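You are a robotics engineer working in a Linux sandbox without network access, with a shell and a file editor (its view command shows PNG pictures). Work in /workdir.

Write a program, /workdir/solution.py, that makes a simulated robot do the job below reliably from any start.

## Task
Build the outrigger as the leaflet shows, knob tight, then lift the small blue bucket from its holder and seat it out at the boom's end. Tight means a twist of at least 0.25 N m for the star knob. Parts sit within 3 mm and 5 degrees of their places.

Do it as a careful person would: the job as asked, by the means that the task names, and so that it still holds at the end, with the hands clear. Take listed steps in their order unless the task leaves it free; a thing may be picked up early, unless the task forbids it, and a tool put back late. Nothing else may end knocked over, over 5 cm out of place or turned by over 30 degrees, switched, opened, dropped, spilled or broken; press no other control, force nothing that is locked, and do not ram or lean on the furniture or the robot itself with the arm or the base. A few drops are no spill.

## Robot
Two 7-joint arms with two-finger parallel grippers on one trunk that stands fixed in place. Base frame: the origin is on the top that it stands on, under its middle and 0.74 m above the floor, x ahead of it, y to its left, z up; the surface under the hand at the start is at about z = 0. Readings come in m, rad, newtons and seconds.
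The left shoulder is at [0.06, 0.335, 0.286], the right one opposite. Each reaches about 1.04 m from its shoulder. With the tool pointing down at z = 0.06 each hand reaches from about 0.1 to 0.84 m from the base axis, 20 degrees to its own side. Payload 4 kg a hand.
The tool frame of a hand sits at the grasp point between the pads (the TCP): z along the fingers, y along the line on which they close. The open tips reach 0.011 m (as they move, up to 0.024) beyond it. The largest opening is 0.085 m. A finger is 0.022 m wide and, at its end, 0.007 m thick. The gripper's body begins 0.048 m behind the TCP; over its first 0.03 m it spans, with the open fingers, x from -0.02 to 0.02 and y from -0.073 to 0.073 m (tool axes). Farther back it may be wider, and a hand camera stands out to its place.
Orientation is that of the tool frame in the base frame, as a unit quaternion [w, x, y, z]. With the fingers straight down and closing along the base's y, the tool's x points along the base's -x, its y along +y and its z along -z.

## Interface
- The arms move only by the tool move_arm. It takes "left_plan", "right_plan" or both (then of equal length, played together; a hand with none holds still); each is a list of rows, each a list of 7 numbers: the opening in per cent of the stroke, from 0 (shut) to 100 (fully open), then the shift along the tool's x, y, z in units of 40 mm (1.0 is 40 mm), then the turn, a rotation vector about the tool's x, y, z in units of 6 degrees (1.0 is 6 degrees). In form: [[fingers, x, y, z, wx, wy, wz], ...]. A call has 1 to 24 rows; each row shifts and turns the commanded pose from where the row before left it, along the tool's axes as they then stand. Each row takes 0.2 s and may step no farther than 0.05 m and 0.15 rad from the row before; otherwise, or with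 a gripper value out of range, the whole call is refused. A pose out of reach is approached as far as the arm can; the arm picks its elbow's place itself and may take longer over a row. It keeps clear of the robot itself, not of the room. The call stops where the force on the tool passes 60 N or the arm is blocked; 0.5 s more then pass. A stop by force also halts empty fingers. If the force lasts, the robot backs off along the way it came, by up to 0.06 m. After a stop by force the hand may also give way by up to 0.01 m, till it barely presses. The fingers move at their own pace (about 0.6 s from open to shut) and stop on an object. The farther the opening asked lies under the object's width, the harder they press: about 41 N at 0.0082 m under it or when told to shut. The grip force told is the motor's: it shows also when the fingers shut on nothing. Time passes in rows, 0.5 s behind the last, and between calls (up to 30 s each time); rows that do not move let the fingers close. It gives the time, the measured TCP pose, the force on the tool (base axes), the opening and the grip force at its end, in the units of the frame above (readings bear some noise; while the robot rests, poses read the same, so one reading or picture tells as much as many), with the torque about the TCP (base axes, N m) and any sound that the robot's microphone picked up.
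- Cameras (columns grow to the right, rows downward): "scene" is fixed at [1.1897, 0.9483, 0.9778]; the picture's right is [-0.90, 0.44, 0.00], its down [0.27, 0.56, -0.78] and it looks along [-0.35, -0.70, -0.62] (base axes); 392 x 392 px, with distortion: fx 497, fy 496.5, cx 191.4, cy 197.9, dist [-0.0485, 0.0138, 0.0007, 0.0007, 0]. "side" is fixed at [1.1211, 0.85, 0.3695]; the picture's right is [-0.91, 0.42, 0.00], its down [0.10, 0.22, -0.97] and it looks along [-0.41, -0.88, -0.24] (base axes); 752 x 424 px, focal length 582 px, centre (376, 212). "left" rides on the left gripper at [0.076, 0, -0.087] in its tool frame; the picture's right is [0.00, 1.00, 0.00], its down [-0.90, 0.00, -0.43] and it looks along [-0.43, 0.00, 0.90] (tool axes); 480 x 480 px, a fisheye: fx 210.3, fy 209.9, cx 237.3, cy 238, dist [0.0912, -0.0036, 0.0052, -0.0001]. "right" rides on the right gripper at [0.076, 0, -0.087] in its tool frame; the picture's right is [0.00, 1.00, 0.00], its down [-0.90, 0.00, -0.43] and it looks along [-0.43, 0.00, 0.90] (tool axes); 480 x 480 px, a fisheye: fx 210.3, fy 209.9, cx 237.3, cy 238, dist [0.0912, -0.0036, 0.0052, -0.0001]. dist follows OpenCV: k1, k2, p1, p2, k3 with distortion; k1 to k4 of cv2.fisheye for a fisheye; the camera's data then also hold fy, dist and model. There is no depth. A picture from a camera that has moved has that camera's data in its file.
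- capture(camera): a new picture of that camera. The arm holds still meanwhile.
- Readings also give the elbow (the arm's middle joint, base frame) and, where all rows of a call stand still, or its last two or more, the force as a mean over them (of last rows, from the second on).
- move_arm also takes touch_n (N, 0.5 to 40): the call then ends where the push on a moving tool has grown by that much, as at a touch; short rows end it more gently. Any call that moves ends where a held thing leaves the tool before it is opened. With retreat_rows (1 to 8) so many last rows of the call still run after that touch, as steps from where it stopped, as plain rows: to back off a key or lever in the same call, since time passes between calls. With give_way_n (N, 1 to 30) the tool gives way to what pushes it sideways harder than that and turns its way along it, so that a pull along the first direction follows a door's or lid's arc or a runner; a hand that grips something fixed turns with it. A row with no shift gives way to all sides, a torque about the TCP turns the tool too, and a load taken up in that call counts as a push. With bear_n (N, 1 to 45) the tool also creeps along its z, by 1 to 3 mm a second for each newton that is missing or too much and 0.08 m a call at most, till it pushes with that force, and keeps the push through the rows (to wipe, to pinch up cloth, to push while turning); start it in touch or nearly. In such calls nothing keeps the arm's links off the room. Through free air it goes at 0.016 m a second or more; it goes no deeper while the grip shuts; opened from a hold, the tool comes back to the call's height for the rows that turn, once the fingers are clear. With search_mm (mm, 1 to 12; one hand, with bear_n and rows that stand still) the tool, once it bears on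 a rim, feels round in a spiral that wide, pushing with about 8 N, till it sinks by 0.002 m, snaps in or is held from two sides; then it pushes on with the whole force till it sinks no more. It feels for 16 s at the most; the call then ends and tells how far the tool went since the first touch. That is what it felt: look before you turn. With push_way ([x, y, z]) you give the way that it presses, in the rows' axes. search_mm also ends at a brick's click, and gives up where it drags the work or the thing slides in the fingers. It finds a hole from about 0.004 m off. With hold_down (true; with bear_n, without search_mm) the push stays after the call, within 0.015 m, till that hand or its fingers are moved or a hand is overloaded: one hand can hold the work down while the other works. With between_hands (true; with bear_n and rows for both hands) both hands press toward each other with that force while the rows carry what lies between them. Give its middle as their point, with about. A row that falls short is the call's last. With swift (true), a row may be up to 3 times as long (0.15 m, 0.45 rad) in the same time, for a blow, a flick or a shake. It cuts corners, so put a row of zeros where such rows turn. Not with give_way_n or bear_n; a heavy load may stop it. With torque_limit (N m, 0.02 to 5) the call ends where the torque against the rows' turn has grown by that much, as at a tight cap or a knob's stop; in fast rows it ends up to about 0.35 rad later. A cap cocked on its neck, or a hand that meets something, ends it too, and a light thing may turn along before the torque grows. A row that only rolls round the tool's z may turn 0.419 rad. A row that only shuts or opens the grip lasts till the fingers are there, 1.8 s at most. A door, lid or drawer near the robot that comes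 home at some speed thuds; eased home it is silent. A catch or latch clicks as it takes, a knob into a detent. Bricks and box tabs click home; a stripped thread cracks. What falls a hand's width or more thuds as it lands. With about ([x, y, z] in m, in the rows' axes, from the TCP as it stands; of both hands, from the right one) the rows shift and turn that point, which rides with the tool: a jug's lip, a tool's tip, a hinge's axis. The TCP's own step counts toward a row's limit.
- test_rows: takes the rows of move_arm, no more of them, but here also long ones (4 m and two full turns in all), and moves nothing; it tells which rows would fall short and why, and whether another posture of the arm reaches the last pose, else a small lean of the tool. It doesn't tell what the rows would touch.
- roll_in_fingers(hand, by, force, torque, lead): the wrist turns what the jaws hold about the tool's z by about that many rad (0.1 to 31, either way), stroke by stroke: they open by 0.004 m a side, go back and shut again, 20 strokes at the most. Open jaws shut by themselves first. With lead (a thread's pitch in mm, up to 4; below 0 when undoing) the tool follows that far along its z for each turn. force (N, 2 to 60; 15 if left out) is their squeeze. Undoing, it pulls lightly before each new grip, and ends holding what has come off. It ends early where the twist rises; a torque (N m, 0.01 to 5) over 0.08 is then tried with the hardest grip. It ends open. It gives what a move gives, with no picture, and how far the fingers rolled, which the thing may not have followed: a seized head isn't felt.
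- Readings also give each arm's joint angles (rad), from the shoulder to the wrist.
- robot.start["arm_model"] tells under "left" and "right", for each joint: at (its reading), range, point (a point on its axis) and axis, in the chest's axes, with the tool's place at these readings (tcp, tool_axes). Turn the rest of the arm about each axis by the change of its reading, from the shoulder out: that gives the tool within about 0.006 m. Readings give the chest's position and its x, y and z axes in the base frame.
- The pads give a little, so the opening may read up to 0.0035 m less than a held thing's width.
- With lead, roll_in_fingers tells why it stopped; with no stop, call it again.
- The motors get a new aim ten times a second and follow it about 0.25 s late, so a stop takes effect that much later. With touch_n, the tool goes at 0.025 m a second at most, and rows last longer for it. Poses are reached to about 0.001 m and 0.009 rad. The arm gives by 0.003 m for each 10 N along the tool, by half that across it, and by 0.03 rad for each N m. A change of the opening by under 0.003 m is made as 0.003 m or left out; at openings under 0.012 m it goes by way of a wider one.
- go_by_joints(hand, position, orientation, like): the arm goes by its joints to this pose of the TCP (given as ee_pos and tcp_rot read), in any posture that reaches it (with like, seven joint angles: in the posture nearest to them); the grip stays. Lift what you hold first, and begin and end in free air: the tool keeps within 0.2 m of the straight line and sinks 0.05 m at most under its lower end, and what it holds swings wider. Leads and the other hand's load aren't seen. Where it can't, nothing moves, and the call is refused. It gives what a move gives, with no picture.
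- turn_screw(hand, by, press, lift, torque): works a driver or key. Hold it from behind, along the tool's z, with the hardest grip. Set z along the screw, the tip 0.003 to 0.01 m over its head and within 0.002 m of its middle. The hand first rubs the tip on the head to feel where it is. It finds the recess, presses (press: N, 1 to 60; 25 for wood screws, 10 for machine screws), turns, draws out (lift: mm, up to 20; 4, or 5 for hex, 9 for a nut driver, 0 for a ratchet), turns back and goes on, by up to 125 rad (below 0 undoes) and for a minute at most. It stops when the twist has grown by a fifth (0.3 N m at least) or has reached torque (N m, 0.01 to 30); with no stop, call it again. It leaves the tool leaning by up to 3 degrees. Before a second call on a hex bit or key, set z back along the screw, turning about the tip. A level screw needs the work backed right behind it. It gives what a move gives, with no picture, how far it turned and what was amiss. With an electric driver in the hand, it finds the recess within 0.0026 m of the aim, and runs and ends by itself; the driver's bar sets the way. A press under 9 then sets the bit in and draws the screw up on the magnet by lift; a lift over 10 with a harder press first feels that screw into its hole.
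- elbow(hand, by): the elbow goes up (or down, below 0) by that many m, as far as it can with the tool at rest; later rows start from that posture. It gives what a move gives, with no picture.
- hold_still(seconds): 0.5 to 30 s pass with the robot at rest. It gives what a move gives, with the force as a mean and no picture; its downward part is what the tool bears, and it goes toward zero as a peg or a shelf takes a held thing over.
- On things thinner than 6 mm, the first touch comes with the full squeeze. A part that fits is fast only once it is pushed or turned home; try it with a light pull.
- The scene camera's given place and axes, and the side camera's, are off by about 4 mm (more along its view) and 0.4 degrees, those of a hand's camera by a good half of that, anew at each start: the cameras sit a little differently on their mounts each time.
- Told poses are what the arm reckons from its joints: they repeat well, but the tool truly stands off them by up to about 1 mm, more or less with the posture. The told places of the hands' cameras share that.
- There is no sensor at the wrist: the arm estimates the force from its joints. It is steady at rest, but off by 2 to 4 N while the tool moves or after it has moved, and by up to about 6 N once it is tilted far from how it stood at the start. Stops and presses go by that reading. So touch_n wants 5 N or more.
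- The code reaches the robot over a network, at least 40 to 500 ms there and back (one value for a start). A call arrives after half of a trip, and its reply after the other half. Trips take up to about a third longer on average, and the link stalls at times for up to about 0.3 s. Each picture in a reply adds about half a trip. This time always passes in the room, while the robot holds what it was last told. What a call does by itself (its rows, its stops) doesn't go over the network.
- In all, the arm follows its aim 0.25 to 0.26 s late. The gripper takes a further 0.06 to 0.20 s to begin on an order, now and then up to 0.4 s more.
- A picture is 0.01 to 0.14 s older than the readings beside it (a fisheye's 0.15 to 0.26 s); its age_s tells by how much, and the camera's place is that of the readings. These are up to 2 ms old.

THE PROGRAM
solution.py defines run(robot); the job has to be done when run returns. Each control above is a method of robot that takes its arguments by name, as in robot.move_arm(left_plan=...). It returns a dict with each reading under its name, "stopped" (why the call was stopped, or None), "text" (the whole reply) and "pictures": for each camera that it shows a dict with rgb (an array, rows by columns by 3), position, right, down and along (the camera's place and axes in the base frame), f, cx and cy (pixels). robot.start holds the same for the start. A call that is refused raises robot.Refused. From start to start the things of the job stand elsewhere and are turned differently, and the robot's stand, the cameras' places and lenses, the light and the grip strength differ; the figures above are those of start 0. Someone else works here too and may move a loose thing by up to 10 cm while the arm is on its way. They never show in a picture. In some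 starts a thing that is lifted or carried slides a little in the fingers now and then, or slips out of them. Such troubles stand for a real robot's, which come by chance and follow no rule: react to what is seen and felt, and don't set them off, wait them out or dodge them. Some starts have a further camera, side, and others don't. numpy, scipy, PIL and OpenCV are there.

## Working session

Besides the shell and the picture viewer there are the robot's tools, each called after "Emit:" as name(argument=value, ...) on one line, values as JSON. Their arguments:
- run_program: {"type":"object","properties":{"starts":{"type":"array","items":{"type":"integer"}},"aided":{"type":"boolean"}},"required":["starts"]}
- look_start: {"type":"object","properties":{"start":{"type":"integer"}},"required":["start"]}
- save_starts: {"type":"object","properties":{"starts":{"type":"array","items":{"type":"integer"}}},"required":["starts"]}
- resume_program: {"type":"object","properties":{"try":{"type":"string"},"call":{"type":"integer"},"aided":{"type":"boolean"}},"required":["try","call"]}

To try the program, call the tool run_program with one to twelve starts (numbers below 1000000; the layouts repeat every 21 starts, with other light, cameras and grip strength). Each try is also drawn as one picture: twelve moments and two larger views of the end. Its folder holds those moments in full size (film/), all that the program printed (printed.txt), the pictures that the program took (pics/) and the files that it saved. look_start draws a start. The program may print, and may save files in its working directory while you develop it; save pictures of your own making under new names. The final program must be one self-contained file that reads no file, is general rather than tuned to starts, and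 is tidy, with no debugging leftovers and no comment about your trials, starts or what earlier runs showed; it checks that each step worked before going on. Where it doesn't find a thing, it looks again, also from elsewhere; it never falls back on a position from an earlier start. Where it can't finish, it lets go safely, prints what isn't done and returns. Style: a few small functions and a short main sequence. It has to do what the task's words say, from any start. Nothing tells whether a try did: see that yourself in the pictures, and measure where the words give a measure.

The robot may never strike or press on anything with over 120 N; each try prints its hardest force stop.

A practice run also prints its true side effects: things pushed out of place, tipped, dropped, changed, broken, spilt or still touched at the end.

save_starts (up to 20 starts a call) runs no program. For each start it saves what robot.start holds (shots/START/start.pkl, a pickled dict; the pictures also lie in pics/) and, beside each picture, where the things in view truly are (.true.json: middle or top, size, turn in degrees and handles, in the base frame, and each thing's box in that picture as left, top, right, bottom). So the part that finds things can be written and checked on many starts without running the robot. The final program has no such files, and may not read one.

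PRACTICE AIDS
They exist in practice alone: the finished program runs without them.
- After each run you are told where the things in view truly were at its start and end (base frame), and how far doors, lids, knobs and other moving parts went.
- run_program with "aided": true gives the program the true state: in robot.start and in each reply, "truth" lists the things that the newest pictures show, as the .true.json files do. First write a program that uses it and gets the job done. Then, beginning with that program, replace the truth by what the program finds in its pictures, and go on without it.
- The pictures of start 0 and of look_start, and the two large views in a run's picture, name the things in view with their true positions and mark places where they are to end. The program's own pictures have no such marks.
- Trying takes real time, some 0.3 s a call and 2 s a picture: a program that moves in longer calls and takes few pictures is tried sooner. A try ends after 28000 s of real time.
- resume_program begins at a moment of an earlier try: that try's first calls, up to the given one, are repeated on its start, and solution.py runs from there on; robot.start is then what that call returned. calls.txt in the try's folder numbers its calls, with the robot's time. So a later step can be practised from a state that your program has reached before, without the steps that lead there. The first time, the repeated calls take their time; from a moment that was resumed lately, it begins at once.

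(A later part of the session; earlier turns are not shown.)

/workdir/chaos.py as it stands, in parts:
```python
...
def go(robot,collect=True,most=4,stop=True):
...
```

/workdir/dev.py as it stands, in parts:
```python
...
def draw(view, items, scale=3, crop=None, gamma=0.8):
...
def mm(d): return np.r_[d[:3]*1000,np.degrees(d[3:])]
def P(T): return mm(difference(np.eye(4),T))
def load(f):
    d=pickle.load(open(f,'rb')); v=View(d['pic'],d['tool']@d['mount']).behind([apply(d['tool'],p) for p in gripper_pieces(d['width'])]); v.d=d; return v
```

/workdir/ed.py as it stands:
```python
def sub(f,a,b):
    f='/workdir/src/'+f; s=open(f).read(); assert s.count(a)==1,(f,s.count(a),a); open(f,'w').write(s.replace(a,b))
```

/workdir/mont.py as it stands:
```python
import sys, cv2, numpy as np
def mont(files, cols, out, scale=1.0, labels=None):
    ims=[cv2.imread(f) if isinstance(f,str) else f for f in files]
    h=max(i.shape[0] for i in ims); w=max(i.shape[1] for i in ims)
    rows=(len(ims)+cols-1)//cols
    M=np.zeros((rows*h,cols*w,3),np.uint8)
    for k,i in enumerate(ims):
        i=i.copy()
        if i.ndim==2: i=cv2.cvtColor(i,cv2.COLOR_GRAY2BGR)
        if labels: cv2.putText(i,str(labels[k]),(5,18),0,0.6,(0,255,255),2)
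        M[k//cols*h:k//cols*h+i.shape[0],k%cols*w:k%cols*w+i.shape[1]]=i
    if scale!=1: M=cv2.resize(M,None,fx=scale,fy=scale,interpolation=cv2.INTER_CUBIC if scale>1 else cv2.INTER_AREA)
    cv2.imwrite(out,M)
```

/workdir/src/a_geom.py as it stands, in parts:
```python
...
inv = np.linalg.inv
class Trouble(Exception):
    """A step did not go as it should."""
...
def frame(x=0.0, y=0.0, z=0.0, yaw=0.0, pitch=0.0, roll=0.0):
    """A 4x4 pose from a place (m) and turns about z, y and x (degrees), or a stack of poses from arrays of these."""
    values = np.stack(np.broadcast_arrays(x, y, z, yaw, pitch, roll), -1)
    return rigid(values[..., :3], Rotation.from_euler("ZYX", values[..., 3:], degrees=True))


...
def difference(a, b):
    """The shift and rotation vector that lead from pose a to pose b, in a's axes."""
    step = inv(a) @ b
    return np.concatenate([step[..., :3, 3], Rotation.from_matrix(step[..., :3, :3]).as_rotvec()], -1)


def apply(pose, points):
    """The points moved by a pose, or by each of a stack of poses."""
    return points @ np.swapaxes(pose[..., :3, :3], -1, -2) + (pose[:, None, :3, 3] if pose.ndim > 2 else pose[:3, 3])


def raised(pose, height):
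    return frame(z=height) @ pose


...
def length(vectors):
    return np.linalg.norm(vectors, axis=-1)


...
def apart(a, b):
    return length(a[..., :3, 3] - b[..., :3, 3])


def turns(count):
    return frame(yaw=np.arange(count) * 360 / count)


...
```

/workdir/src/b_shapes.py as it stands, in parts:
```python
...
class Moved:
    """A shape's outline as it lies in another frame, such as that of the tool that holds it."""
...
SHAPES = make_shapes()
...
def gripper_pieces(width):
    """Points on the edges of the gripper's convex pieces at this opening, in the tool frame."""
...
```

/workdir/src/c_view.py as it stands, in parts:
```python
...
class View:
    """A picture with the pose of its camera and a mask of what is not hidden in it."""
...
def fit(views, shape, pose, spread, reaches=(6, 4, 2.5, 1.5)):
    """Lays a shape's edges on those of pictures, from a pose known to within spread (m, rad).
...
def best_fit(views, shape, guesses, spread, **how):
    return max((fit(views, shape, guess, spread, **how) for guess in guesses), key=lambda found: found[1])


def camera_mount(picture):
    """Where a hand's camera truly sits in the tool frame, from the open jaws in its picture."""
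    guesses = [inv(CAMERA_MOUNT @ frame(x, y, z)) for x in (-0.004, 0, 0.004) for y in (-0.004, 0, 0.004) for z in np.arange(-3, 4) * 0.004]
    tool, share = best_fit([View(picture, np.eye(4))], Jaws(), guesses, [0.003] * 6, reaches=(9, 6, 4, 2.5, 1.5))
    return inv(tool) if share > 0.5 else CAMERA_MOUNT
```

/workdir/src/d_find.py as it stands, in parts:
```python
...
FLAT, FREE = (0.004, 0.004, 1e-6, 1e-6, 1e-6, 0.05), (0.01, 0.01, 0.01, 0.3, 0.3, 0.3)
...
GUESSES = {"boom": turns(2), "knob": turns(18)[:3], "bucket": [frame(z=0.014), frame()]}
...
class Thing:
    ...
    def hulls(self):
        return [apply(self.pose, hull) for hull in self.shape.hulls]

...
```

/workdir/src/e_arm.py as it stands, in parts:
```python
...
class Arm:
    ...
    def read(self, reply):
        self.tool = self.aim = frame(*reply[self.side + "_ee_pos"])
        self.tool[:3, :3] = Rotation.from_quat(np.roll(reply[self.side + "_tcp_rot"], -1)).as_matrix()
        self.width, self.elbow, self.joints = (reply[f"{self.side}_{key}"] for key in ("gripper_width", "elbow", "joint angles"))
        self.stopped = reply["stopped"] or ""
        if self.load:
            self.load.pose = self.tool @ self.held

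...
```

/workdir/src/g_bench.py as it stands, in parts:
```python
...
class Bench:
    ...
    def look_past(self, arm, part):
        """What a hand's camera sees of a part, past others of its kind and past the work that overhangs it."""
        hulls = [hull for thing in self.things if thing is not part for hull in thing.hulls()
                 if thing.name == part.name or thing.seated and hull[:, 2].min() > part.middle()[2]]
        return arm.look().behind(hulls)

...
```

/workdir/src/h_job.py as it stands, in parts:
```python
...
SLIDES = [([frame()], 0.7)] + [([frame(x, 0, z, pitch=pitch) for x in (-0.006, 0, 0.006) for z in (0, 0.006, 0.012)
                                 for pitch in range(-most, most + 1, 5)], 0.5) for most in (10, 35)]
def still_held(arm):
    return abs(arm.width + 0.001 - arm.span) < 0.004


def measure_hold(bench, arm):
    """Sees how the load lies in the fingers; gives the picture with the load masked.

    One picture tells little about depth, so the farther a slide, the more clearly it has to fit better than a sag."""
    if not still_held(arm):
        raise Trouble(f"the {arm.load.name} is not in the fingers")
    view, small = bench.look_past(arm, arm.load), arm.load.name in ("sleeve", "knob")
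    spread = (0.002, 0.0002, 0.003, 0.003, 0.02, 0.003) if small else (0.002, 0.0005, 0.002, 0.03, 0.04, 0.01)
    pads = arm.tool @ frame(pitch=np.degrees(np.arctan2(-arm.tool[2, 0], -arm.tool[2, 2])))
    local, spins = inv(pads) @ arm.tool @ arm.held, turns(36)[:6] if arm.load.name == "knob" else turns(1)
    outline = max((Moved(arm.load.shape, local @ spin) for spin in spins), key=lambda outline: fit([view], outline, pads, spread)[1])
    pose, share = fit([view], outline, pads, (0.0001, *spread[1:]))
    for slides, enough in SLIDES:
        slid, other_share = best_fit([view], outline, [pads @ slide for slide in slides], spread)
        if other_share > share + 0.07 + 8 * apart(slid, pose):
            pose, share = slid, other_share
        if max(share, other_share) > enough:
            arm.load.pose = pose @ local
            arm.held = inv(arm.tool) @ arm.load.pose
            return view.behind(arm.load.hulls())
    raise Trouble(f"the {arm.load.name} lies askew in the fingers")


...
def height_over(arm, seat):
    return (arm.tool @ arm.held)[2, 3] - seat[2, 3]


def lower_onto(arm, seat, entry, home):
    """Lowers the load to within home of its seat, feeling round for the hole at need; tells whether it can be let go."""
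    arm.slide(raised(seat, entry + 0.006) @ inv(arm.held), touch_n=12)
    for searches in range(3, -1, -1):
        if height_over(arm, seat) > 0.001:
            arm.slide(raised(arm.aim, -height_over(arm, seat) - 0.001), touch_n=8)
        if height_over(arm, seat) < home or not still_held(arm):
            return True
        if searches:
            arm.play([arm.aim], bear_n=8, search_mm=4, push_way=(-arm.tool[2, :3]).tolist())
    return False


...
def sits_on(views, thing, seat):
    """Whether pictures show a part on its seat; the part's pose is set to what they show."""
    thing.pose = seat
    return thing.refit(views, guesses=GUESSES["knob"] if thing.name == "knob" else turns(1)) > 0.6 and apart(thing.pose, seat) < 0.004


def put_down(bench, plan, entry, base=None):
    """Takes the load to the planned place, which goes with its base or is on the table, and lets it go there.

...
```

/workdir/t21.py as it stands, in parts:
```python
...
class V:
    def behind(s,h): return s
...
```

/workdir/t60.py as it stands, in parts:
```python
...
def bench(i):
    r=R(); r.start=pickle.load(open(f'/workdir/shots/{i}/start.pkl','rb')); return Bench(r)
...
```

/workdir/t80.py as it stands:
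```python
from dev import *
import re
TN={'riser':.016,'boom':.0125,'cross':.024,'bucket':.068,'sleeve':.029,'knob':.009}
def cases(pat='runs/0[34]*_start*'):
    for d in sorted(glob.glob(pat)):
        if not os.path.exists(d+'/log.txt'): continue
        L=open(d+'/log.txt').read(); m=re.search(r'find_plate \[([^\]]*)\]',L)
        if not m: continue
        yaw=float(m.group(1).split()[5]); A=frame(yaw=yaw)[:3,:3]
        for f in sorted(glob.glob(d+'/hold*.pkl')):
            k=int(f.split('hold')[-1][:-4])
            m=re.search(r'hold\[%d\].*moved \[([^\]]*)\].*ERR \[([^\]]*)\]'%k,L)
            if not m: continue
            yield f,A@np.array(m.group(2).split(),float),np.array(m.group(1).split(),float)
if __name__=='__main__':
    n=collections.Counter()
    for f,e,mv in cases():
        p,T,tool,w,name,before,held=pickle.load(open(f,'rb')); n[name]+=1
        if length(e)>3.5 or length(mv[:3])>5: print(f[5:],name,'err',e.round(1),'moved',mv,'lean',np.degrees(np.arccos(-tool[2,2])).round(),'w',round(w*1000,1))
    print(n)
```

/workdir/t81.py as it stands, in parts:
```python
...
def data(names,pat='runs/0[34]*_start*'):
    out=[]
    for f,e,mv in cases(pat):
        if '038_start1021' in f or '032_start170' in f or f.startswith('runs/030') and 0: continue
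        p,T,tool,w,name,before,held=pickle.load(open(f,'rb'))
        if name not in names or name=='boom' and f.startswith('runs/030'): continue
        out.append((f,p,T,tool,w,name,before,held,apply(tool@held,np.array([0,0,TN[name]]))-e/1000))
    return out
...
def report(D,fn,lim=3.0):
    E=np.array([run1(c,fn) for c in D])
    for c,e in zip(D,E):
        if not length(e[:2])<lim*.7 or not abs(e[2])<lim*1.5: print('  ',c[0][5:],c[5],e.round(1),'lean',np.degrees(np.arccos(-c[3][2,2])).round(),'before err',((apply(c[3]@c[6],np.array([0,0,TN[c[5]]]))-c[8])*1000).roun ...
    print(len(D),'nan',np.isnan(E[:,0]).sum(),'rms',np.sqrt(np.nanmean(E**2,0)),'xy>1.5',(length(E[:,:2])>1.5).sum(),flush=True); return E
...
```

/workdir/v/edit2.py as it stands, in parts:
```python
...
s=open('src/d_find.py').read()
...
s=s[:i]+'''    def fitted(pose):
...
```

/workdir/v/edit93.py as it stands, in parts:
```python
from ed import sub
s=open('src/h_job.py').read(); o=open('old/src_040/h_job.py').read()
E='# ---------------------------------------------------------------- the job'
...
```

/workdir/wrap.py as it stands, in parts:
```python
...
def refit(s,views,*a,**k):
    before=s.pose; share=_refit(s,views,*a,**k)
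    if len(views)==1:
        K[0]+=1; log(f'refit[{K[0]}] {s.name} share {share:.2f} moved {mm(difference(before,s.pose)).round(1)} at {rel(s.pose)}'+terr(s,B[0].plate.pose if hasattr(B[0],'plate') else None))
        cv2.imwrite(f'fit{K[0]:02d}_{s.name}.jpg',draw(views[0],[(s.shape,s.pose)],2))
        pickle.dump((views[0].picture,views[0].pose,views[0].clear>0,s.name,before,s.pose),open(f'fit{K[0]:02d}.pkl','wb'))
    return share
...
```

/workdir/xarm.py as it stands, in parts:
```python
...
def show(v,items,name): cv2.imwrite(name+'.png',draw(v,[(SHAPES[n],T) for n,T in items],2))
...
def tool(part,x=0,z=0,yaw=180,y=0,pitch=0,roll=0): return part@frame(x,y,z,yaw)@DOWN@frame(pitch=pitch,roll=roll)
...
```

View /workdir/v/m.png

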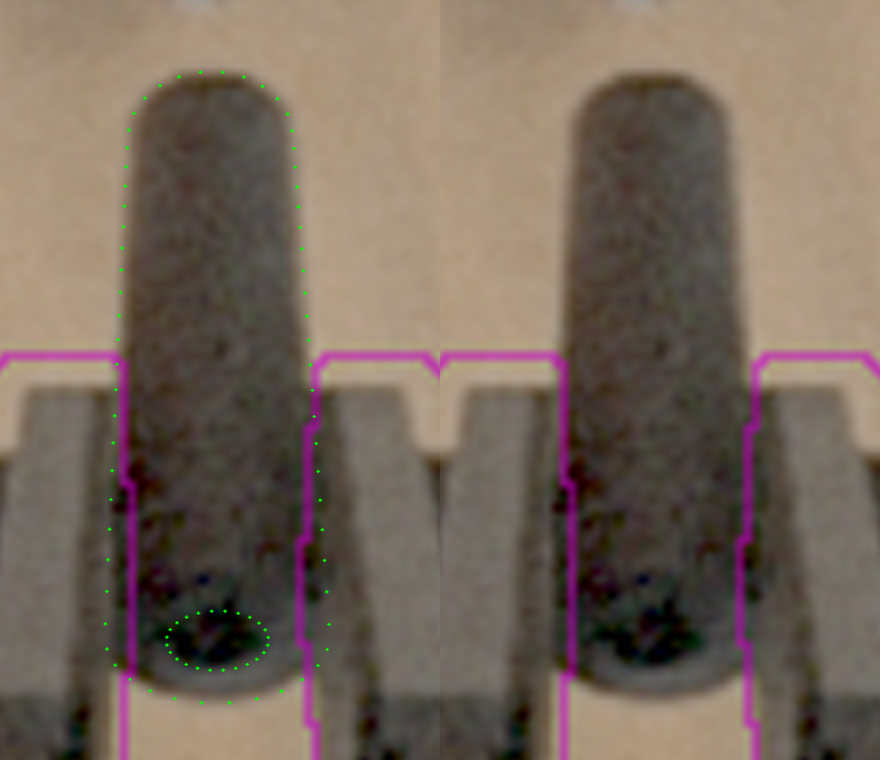

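```bash
cd /workdir && cat > t92.py <<'E'
from t81 import *
def mh(bench, arm, bonus=0.0):
    view, small = bench.look_past(arm, arm.load), arm.load.name in ("sleeve", "knob")
    spread = (0.002, 0.0002, 0.003, 0.003, 0.02, 0.003) if small else (0.002, 0.0005, 0.002, 0.03, 0.04, 0.01)
    pads = arm.tool @ frame(pitch=np.degrees(np.arctan2(-arm.tool[2, 0], -arm.tool[2, 2])))
    local, spins = inv(pads) @ arm.tool @ arm.held, turns(36)[:6] if arm.load.name == "knob" else turns(1)
    outline = max((Moved(arm.load.shape, local @ spin) for spin in spins), key=lambda outline: fit([view], outline, pads, spread)[1])
    pose, share = fit([view], outline, pads, (0.0001, *spread[1:]), (2, 1.5))
    for slides, enough in SLIDES:
        slid, other_share = best_fit([view], outline, [pads @ slide for slide in slides], spread)
        if other_share > share + 0.07 + 8 * apart(slid, pose):
            pose, share = slid, other_share
        if max(share, other_share) > enough:
            arm.load.pose = pose @ local
            arm.held = inv(arm.tool) @ arm.load.pose
            return view.behind(arm.load.hulls())
    raise Trouble(f"the {arm.load.name} lies askew in the fingers")
for names in sys.argv[1:]:
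    D=data(names.split(',')); print(names,'old'); report(D,dev.measure_hold); print('new'); report(D,mh)
E
(python3 t92.py sleeve knob > v/a.txt 2>&1 &  python3 t92.py riser boom cross bucket > v/b.txt 2>&1; wait); cat v/a.txt v/b.txt | sed 's/  */ /g; s/_start/_/; s/.pkl//' | cut -c1-120
```

```text
sleeve old
 032_217/hold91 sleeve [-2.6 0.1 2.1] lean 60.0 before err [-6.7 0.4 -0.5]
 032_238/hold44 sleeve [-2.1 1.1 -0.8] lean 0.0 before err [-1.9 1.2 0.4]
 032_238/hold49 sleeve [-1.2 1.9 -1.3] lean 10.0 before err [-1.2 1.8 -0.5]
 032_246/hold37 sleeve [-2.4 0.7 -3.8] lean 0.0 before err [-0.2 0.7 -0.3]
 033_1027/hold38 sleeve [ 1.8 -1.8 -13. ] lean 27.0 before err [ 1.7 -1.6 -12.2]
 038_2023/hold63 sleeve [-1.2 -3.2 0.7] lean 60.0 before err [-1.1 -3.2 0.6]
 040_4000/hold32 sleeve [-2.7 -0.7 -3.5] lean 1.0 before err [-2.6 -0.7 -3.5]
558 nan 0 rms [0.55 0.56 0.92] xy>1.5 26
new
 032_217/hold91 sleeve [-2.6 0.1 2.1] lean 60.0 before err [-6.7 0.4 -0.5]
 032_238/hold44 sleeve [-2.1 1.1 -0.8] lean 0.0 before err [-1.9 1.2 0.4]
 032_238/hold49 sleeve [-1.2 1.9 -1.3] lean 10.0 before err [-1.2 1.8 -0.5]
 033_1027/hold38 sleeve [ 1.8 -1.8 -12.9] lean 27.0 before err [ 1.7 -1.6 -12.2]
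 038_2023/hold63 sleeve [-1.2 -3.2 0.7] lean 60.0 before err [-1.1 -3.2 0.6]
 040_4000/hold32 sleeve [-2.7 -0.7 -3.5] lean 1.0 before err [-2.6 -0.7 -3.5]
558 nan 0 rms [0.54 0.56 0.9 ] xy>1.5 22
knob old
 030_187/hold23 knob [ 3.3 -1.9 2.5] lean 0.0 before err [ 3.1 -1.8 0. ]
 033_1020/hold20 knob [2.7 1.5 7.3] lean 10.0 before err [4.2 2. 1.5]
 041_4017/hold17 knob [1. 1.9 0.4] lean 20.0 before err [ 0.9 1.8 -0.5]
131 nan 0 rms [0.72 0.65 1.17] xy>1.5 11
new
 030_187/hold23 knob [ 2.8 -1.6 -1.4] lean 0.0 before err [ 3.1 -1.8 0. ]
 041_4017/hold17 knob [1. 1.9 0.3] lean 20.0 before err [ 0.9 1.8 -0.5]
131 nan 0 rms [0.66 0.63 0.98] xy>1.5 9
riser old
161 nan 0 rms [0.49 0.58 0.95] xy>1.5 4
new
161 nan 0 rms [0.49 0.58 0.92] xy>1.5 4
boom old
 032_238/hold11 boom [-1. 2. -0.8] lean 16.0 before err [-1.8 1.6 0.1]
 038_1028/hold15 boom [ 0.2 2.1 -1.5] lean 0.0 before err [ 0.2 2.1 -1.6]
 041_4017/hold08 boom [-0. 2.2 0.3] lean 9.0 before err [-0.9 2.1 0.8]
177 nan 0 rms [0.55 0.71 0.87] xy>1.5 13
new
 032_238/hold11 boom [-1. 2. -0.8] lean 16.0 before err [-1.8 1.6 0.1]
 038_1028/hold15 boom [ 0.2 2.1 -1.5] lean 0.0 before err [ 0.2 2.1 -1.6]
 041_4017/hold08 boom [-0. 2.2 0.3] lean 9.0 before err [-0.9 2.1 0.8]
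177 nan 0 rms [0.56 0.71 0.88] xy>1.5 13
cross old
128 nan 0 rms [0.43 0.43 0.56] xy>1.5 0
new
128 nan 0 rms [0.43 0.43 0.56] xy>1.5 0
bucket old
86 nan 0 rms [0.46 0.59 0.61] xy>1.5 2
new
86 nan 0 rms [0.46 0.58 0.57] xy>1.5 1
```

```bash
cd /workdir && python3 - <<'E'
import glob,re,numpy as np
R=[]
for d in sorted(glob.glob('runs/0[34]*_start*/log.txt')):
    L=open(d).read().split('\n')
    for i,l in enumerate(L):
        m=re.search(r'refit\[\d+\] bucket share ([\d.]+) moved \[([^\]]*)\] at \[([^\]]*)\] ERR \[([^\]]*)\]',l)
        if m:
            at=np.array(m.group(3).split(),float)
            if abs(at[2]-70)<2:
                mv=np.array(m.group(2).split(),float); e=np.array(m.group(4).split(),float)
                c=[x for x in L[:i] if re.search(r'refit\[\d+\] cross share',x) and 'ERR' in x][-1]; mc=re.search(r'at \[([^\]]*)\] ERR \[([^\]]*)\]',c)
                tc=np.array(mc.group(1).split(),float)[:2]-np.array(mc.group(2).split(),float)[:2]
                R.append((d[5:-8],float(m.group(1)),mv[:2],at[:2]-e[:2]-tc))
print(len(R),'moved rms',np.sqrt(np.mean([r[2]**2 for r in R],0)),'true off rms',np.sqrt(np.mean([r[3]**2 for r in R],0)),'mean',np.mean([r[3] for r in R],0))
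for r in R:
    if np.hypot(*r[2])>1.8 or np.hypot(*r[3])>2.1: print(r[0],r[1],r[2],r[3].round(1))
E
grep -n "sleeve" runs/033_start1027/log.txt | grep -E "refit\[3[5-9]|hold\[3[6-9]" | cut -c1-170
```

```text
72 moved rms [2.41001959 1.92328567] true off rms [284.40221616  24.44400347] mean [-172.95277778    1.32361111]
032_start233 0.01 [ 3.2 -1.9] [-445.4  -68.4]
032_start233 0.15 [1.5 1.6] [10.6  5. ]
032_start233 0.15 [-6.9  0.4] [24.  15.6]
032_start233 0.15 [-7.1  0.2] [23.3 16.3]
032_start233 0.16 [-7.2  0.8] [23.3 14.9]
032_start238 0.0 [ 0.4 -0.6] [-484.   -12.1]
032_start246 0.02 [0.4 0.3] [-428.  -23.]
033_start1018 0.9 [0.1 1.7] [-1.  2.]
038_start1015 0.95 [-1.2  2.4] [-0.9  2. ]
038_start1028 0.91 [-1.6  2.2] [-1.   0.9]
038_start2023 0.91 [-1.2 -0.4] [-1. -2.]
040_start4001 0.0 [-0. -0.] [-469.5    4.5]
040_start4004 0.91 [-1.8  0.3] [-0.7 -0.7]
040_start4006 0.0 [0. 0.] [-470.3  -17.6]
040_start4006 0.0 [-0. -0.] [-470.3  -17.6]
040_start4006 0.0 [0. 0.] [-470.3  -17.6]
040_start4006 0.0 [0. 0.] [-470.3  -17.6]
040_start4006 0.0 [0. 0.] [-470.3  -17.6]
040_start4006 0.0 [0. 0.] [-470.3  -17.6]
040_start4006 0.0 [0. 0.] [-470.3  -17.6]
040_start4006 0.0 [0. 0.] [-470.3  -17.6]
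040_start4006 0.0 [0.1 0. ] [-470.3  -17.5]
041_start4011 0.03 [ 1.8 -6.5] [-459.    13.1]
041_start4011 0.03 [ 1.4 -6.3] [-455.9    8.1]
041_start4012 0.02 [6.6 1.7] [-484.3   87. ]
041_start4012 0.02 [5.3 1.3] [-484.4   87. ]
041_start4014 0.03 [ 2.2 -7.8] [-459.1   49.1]
041_start4014 0.01 [-0.3  0.9] [-460.2   36.1]
041_start4014 0.0 [-0.  0.] [-461.2   38.1]
041_start4014 0.0 [-0.   0.1] [-461.2   38.1]
041_start4017 0.04 [-8.5  6.6] [-414.1  -69.4]
041_start4017 0.03 [-8.4  5.9] [-414.   -66.5]
041_start4020 0.0 [0. 0.] [-470.2    9.9]
041_start4020 0.0 [0. 0.] [-472.4    9.2]
041_start4023 0.0 [0. 0.] [-485.9   42.8]
041_start4023 0.0 [0. 0.] [-485.9   28.7]
170:refit[35] sleeve share 0.92 moved [ 0.4  0.8  0.   0.   0.  -0. ] at [ 204.    73.5   70.     0.     0.  -150.1] ERR [-0.1 -0.3 -0. ]
176:refit[36] sleeve share 1.00 moved [ 0.3 -0.2  0.  -0.  -0.   0.2] at [ 466.1   20.4    0.    -0.    -0.  -135. ] ERR [-0.4 -0.6 -0. ]
181:hold[37] sleeve moved [ -0.4  -0.  -12.5   0.4   2.6   0. ] w 15.2 ERR [ -1.   -1.7 -12.3]
184:hold[38] sleeve moved [ 0.3 -0.1 -0.8 -0.1 -0.2 -0. ] w 15.2 ERR [ -2.5   0.  -13. ]
```

```bash
cd /workdir && grep -n "" runs/042_start3009/calls.txt | sed -n 205,275p | awk '{printf "%s:%s ", $2, substr($4,1,1)}'; echo; ls runs/042_start3009/pics | grep png | tail -26 | tr '\n' ' '; python3 -c "
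from mont import mont
import glob
fs=sorted(glob.glob('runs/042_start3009/pics/*.png'))[-20:]
mont(fs,5,'v/m.png',0.6,[f[-14:-4] for f in fs])"
```

```text
644.7:m 646.8:m 649.2:m 649.4:c 655.2:m 659.0:m 659.2:c 661.5:m 664.0:m 665.9:m 668.6:m 670.8:m 672.9:m 673.2:c 677.6:m 681.6:m 681.8:c 684.2:m 686.4:m 688.3:m 690.4:m 692.8:m 693.0:c 697.0:m 697.3:c 699.6:m 702.0:m 704.0:m 706.1:m 706.4:c 711.1:m 715.2:m 719.4:m 719.7:c 722.1:m 725.2:m 727.0:m 729.1:m 731.4:m 731.7:c 736.6:m 736.9:c 739.2:m 741.6:m 743.5:m 746.3:m 746.5:c 750.6:m 754.1:m 754.3:c 756.7:m 760.7:m 762.6:m 764.8:m 767.2:m 767.4:c 771.0:m 774.1:m 774.4:c 778.8:m 779.0:c 782.5:m 782.7:c 785.5:m 785.8:c 788.9:m 789.1:c 792.7:m 793.0:c 
214_left.png 220_left.png 223_left.png 229_left.png 232_left.png 237_left.png 240_left.png 246_left.png 250_right.png 257_right.png 260_right.png 267_right.png 269_right.png 274_right.png 278_right.png 285_right.png 287_right.png 292_right.png 295_right.png 302_right.png 305_right.png 307_right.png 309_right.png 311_left.png 313_left.png 315_right.png 
```

View /workdir/v/m.png

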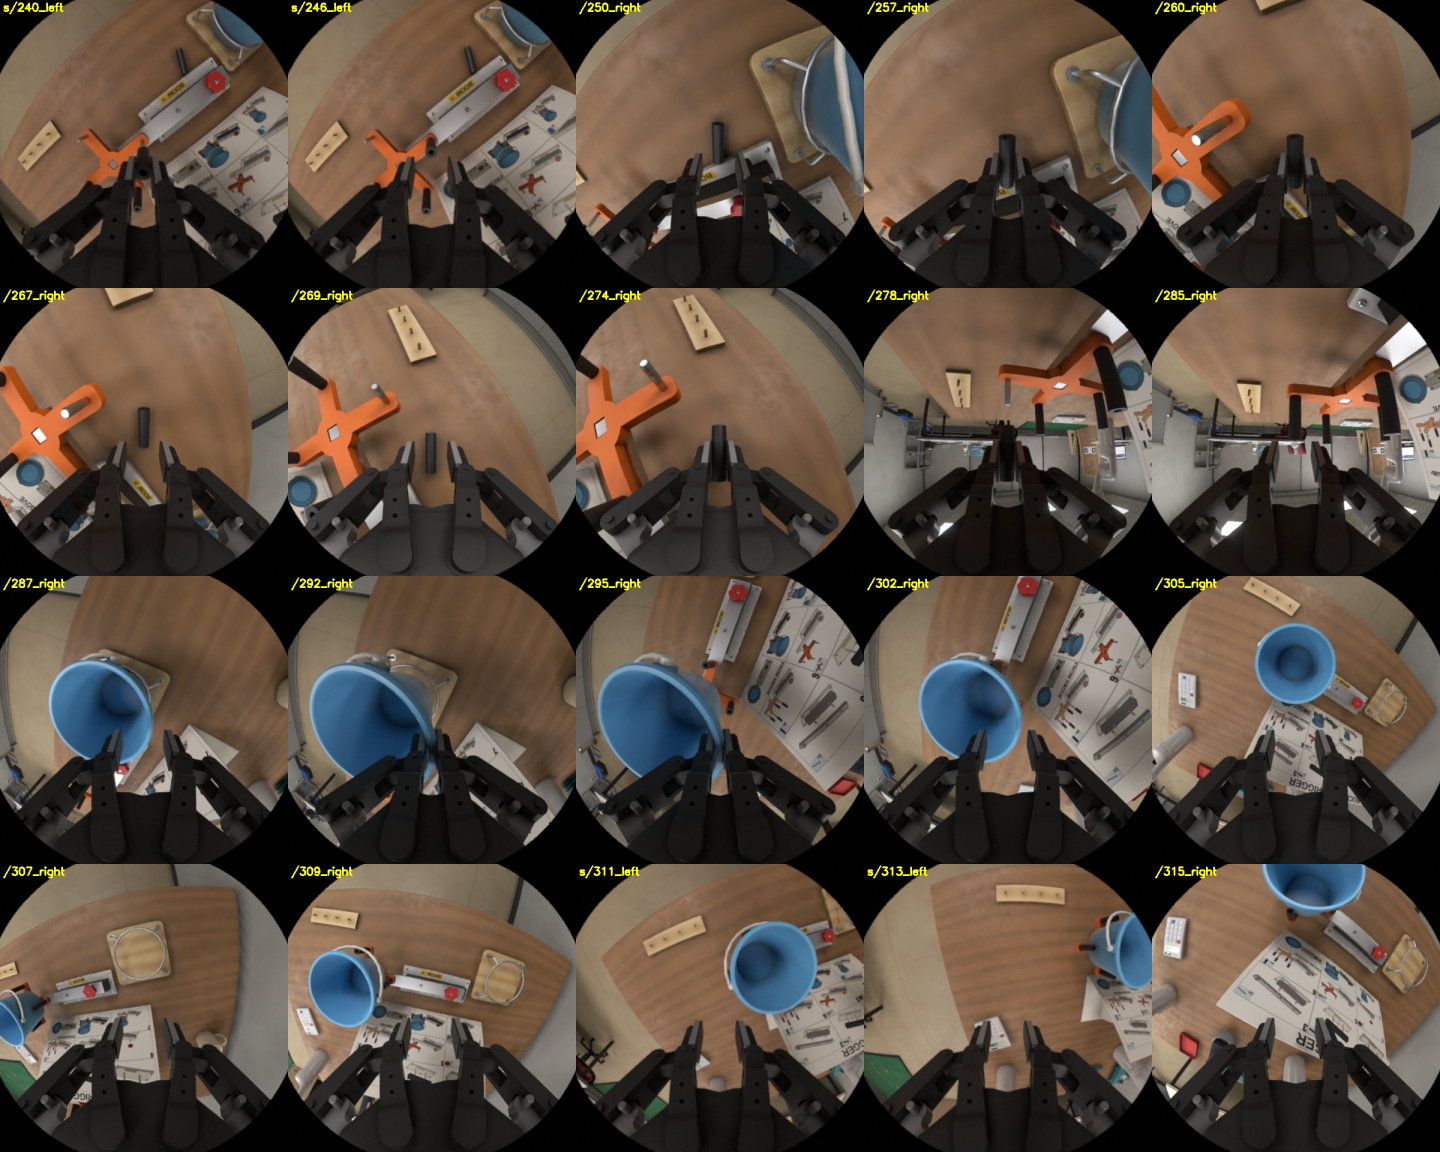

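```bash
cd /workdir && cat > t93.py <<'E'
from dev import *
import json, types
NOM=frame(0.076,0,-0.087,pitch=-25.48)@frame(yaw=90)
class Run:
    def __init__(s,d): s.d='runs/'+d+'/pics/'; s.mount={k:camera_mount(s.pic('000_'+k)) for k in ('left','right')}
    def pic(s,n):
        p=json.load(open(s.d+n+'.json')); p['rgb']=cv2.imread(s.d+n+'.png')[...,::-1].copy(); return p
    def view(s,n,w):
        p=s.pic(n); tool=View(p).pose@inv(NOM)
        return tool,View(p,tool@s.mount[n.split('_')[1]]).behind([apply(tool,q) for q in gripper_pieces(w)])
E
python3 - <<'E'
import sys; sys.path.insert(0,'/workdir')
from t93 import *
r=Run('042_start3009')
tool,v=r.view('287_right',.043); b=Thing('bucket',frame(0.677,-0.428,0.014,92)); print(b.refit([v]),P(b.pose))
tool,v=r.view('292_right',.009); held=inv(raised(tool,-0.06))@b.pose; ims=[]
for n in ('292_right','295_right'):
    tool,v=r.view(n,.009)
    arm=types.SimpleNamespace(tool=tool,held=held,load=Thing('bucket',tool@held),width=0.0087,span=0.0087)
    vv=measure_hold(types.SimpleNamespace(look_past=lambda a,b:v),arm); print(n,mm(difference(held,arm.held)).round(1),P(arm.load.pose),fit([v],SHAPES['bucket'],arm.load.pose,[1e-5]*6)[1]); held=arm.held
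    ims.append(draw(v,[('bucket',arm.load.pose)],2,(0,100,350,400)))
c=Thing('cross',frame(0.605,-0.015,0.056,91)); print('cross',c.refit([vv],(0.001,0.001,*FLAT[2:5],0.005)),P(c.pose))
ims[-1]=draw(vv,[('bucket',arm.load.pose),('cross',c.pose)],2,(0,100,350,400))
for n,w in (('302_right',.043),('305_right',.043),('309_right',.043),('311_left',.034)):
    tool,v=r.view(n,w); b=Thing('bucket',frame(0.605,-0.015,0.07,90)); print(n,b.refit([v]),P(b.pose))
for n,w in (('246_left',.034),('285_right',.034),('269_right',.034)):
    tool,v=r.view(n,w); b=Thing('cross',frame(0.605,-0.015,0.056,90)); print(n,b.refit([v]),P(b.pose))
mont(ims,2,'v/m.png')
E
```

```text
0.927710843373494 [ 676.95 -429.6    14.      0.     -0.     91.69]
292_right [ 1.   3.8 -1.2  0.9 -0.   1.2] [ 673.09 -428.69   72.76    0.7     0.66   92.88] 0.7692307692307693
295_right [-0.3  0.1 -0.2 -0.1  0.1 -0. ] [606.72 -16.88 152.03  -0.31   0.07  87.78] 0.7692307692307693
cross 0.6451612903225806 [605.75 -15.25  56.     0.     0.    91.04]
302_right 0.9186046511627907 [602.83 -19.41  70.     0.    -0.    90.16]
305_right 0.9895833333333334 [602.86 -19.9   70.     0.    -0.    90.  ]
309_right 0.86 [603.44 -20.22  70.     0.     0.    90.35]
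311_left 0.97 [604.9  -16.58  70.    -0.     0.    89.85]
246_left 0.75 [606.6  -14.53  56.    -0.    -0.    90.14]
285_right 0.5671641791044776 [605.08 -14.76  56.    -0.    -0.    90.82]
269_right 0.7489361702127659 [605.78 -16.62  56.    -0.     0.    90.1 ]
```

View /workdir/v/m.png

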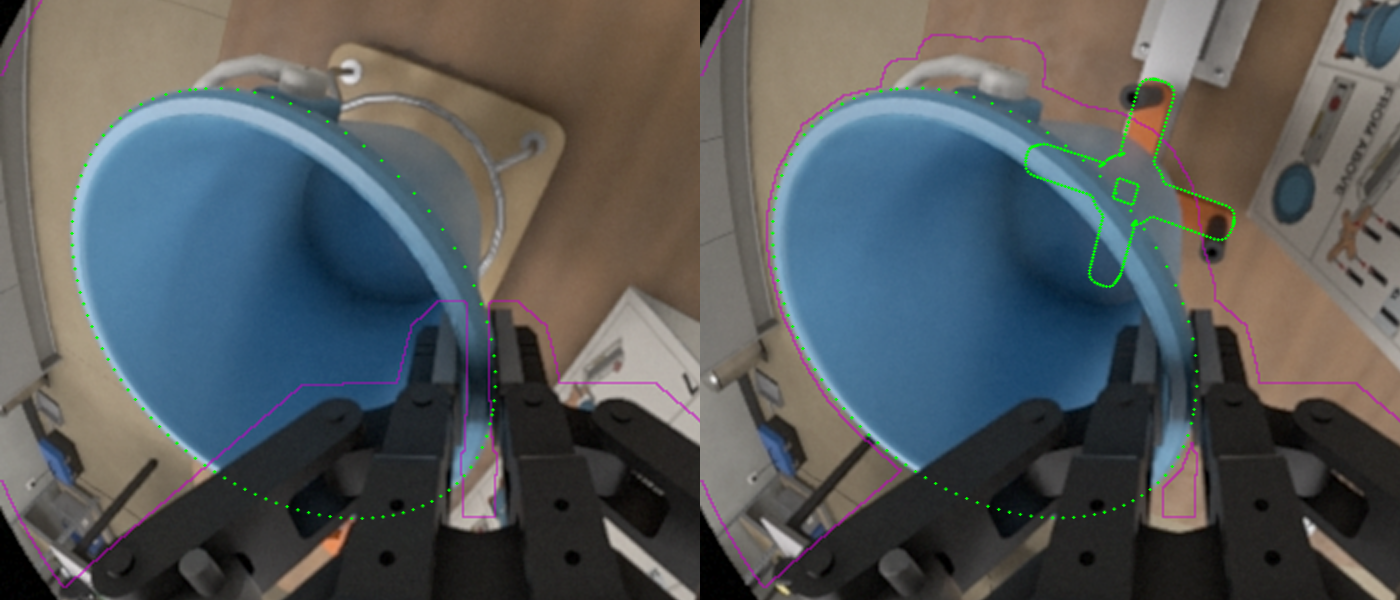

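```bash
cd /workdir && cp -r src old/src_042 && cat > p.py <<'E'
from ed import sub
sub('h_job.py','''    pose, share = fit([view], outline, pads, (0.0001, *spread[1:]))
''','''    pose, share = fit([view], outline, pads, (0.0001, *spread[1:]), reaches=(2, 1.5))
''')
sub('h_job.py','''        if height_over(arm, seat) < home or not still_held(arm):
            return True
        if searches:
''','''        if not still_held(arm):
            return True
        if length((arm.load.pose - seat)[:2, 3]) > 0.0055:
            return False
        if height_over(arm, seat) < home:
            return True
        if searches:
''')
sub('h_job.py','''    """Lowers the load to within home of its seat, feeling round for the hole at need; tells whether it can be let go."""
''','''    """Lowers the load to within home of its seat, feeling round for the hole at need; tells whether it can be let go.

    A load that has strayed far in the search may have sunk beside its pin."""
''')
sub('h_job.py','''    """Whether pictures show a part on its seat; the part's pose is set to what they show."""
    thing.pose = seat
    return thing.refit(views, guesses=GUESSES["knob"] if thing.name == "knob" else turns(1)) > 0.6 and apart(thing.pose, seat) < 0.004
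''','''    """Whether pictures show a part on its seat; the part's pose is set to what they show.

    Pins and studs centre the other parts, but the bucket has play between the sleeves."""
    thing.pose = seat
    share = thing.refit(views, guesses=GUESSES["knob"] if thing.name == "knob" else turns(1))
    return share > 0.6 and apart(thing.pose, seat) < (0.0027 if thing.name == "bucket" else 0.004)
''')
E
PYTHONPATH=. python3 p.py; cat stub_mix.py; cat chaos.py
```

```text
import os, sys
sys.path.insert(0, '/workdir')
def run(robot):
    S = int(os.getcwd().split('start')[-1])
    if 4011 <= S <= 4031:
        import chaos
        chaos.go(robot, collect=False, most=2)
    else:
        import wrap
        wrap.go(robot)
# dev harness: opens the fingers somewhere on the way, to see how dropped parts come to rest
import wrap, dev, os, pickle, numpy as np
from dev import *
from wrap import log
PARTS=['riser','boom','knob','cross','sleeve','bucket']
def go(robot,collect=True,most=4,stop=True):
    S=int(os.getcwd().split('start')[-1]); target=PARTS[S//21%6]; rng=np.random.default_rng(S); n=[0]; armed=[False]
    _carry=dev.carry
    def carry(bench,plan,entry,base=None):
        armed[0]=bool(base) and plan.thing.name==target and n[0]<most
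        try: return _carry(bench,plan,entry,base)
        finally: armed[0]=False
    dev.carry=carry
    _play=Arm.play
    def play(arm,poses,**how):
        if armed[0] and arm.load and len(poses)>6 and not how:
            armed[0]=False; n[0]+=1; k=int(len(poses)*rng.uniform(.45,1))
            seq=poses[:k+4]; seq=seq+[seq[-1]]*3; ops=[0]*k+[arm.wide]*(len(seq)-k)
            for a in range(0,len(seq),24) if len(seq)<=24 else (0,len(seq)-12):
                b=len(seq) if a or len(seq)<=24 else len(seq)-12
                for c in range(a,b,24):
                    part=seq[c:min(c+24,b)]
                    rows=[[o,*(difference(p,q)/ROW).tolist()] for o,p,q in zip(ops[c:],[arm.aim,*part],part)]
                    arm.read(arm.robot.move_arm(**{arm.side+'_plan':rows}))
            log(f'DROP {n[0]} {target} at row {k}/{len(poses)} from {wrap.rel(poses[min(k,len(poses)-1)]@arm.held)}')
            pending[0]=True
            raise Trouble('dropped on purpose')
        return _play(arm,poses,**how)
    Arm.play=play
    pending=[False]
    _survey=Bench.survey
    def survey(b,*a,**k):
        _survey(b,*a,**k)
        if pending[0]:
            pending[0]=False; tn=wrap.TN[target][0]
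            tr=[t for t in wrap.SPY[0].all.values() if t['name']==tn]
            log('TRUE',[(wrap.rel(frame(*t['centre']))[:3].tolist(),t.get('foot_top_z'),t.get('yaw')) for t in tr], 'FOUND',len(b.named(target)))
            if collect and len(b.named(target))<COUNTS[target] or collect and target!='sleeve' and abs(tr[0]['centre'][2]-wrap.TN[target][1])>.002:
                V=[]
                for t in tr[:1]:
                    for T in turns(3): V+=b.look_over(np.array([*t['centre'][:2],max(t['centre'][2],.05)+.19])+apply(T,np.array([.09,0,0])))
                pickle.dump((b.plate.pose,[(t.name,t.pose,t.seated) for t in b.things],[(v.picture,v.pose,v.clear>0) for v in b.views],[(v.picture,v.pose,v.clear>0) for v in V],target,list(wrap.SPY[0].all.values())),open(f'drop{n[0]}.pkl','wb'))
                if len(b.named(target))<COUNTS[target]: raise robot.Refused('collected')
    Bench.survey=survey
    if stop: dev.STEPS_ALL=list(STEPS)
    if stop and PARTS.index(target)>2: dev.tighten=lambda b,k:None if False else _tighten(b,k)
    _do=dev.do_step
    def do_step(b,step):
        if stop and PARTS.index(step.name)>PARTS.index(target): raise robot.Refused('enough')
        return _do(b,step)
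    dev.do_step=do_step
    wrap.go(robot)
_tighten=dev.tighten
```

```bash
cd /workdir && python3 - <<'E'
import glob,re,collections
n=0; C=collections.Counter(); 
for d in sorted(glob.glob('runs/0[34]*_start*/log.txt')):
    T=open(d).read()
    if 'DROP' in T or 'DONE' not in T: continue
    n+=1; L=T.split('\n'); cur=None; out=[]
    for i,l in enumerate(L):
        m=re.match(r'(?:hold\[\d+\]|refit\[\d+\]|plan_step) (riser|boom|knob|cross|sleeve|bucket)',l)
        if m and not (l.startswith('refit') and m.group(1) in('cross','boom') and L[i-1].startswith('hold')): cur=m.group(1)
        if re.search(r'fit_part TROUBLE .*(left the tool|not in the fingers)',l):
            C[cur]+=1
            if cur=='sleeve':
                s=next((x for x in L[i:] if x.startswith('survey')),'')
                out.append([x.strip() for x in s.split(';') if x.strip().startswith('sleeve ') and ('L' in x or 'T' in x)])
    if out: print(d[5:-8],out,'bucket DONE' in T)
print(n,C)
E
```

```text
033_start1020 [[]] True
038_start2023 [['sleeve [126, -68, 8, -30]L [30.7s]']] True
038_start2057 [[]] True
040_start4001 [[]] True
040_start4002 [[]] True
041_start4006 [[]] True
041_start4033 [[]] True
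39 Counter({'sleeve': 7, 'knob': 3, 'cross': 3, 'boom': 2, 'bucket': 1, 'riser': 1})
```

```bash
cd /workdir && cat > stub_off.py <<'E'
import os, sys
sys.path.insert(0, '/workdir')
def run(robot):
    import wrap, dev
    from dev import frame, apply, np
    S = int(os.getcwd().split('start')[-1])
    if S in (4035, 4036, 4037):
        _lo, n = dev.lower_onto, [0]
        def lo(arm, seat, entry, home):
            if arm.load.name == 'bucket' and not n[0]:
                n[0] = 1
                wrap.log('OFFSET on purpose')
                return _lo(arm, seat @ frame(0.0027 * (-1) ** S, 0.0027), entry, home)
            return _lo(arm, seat, entry, home)
        dev.lower_onto = lo
    wrap.go(robot)
E
cp stub_off.py solution.py
```

```text
(no output)
```

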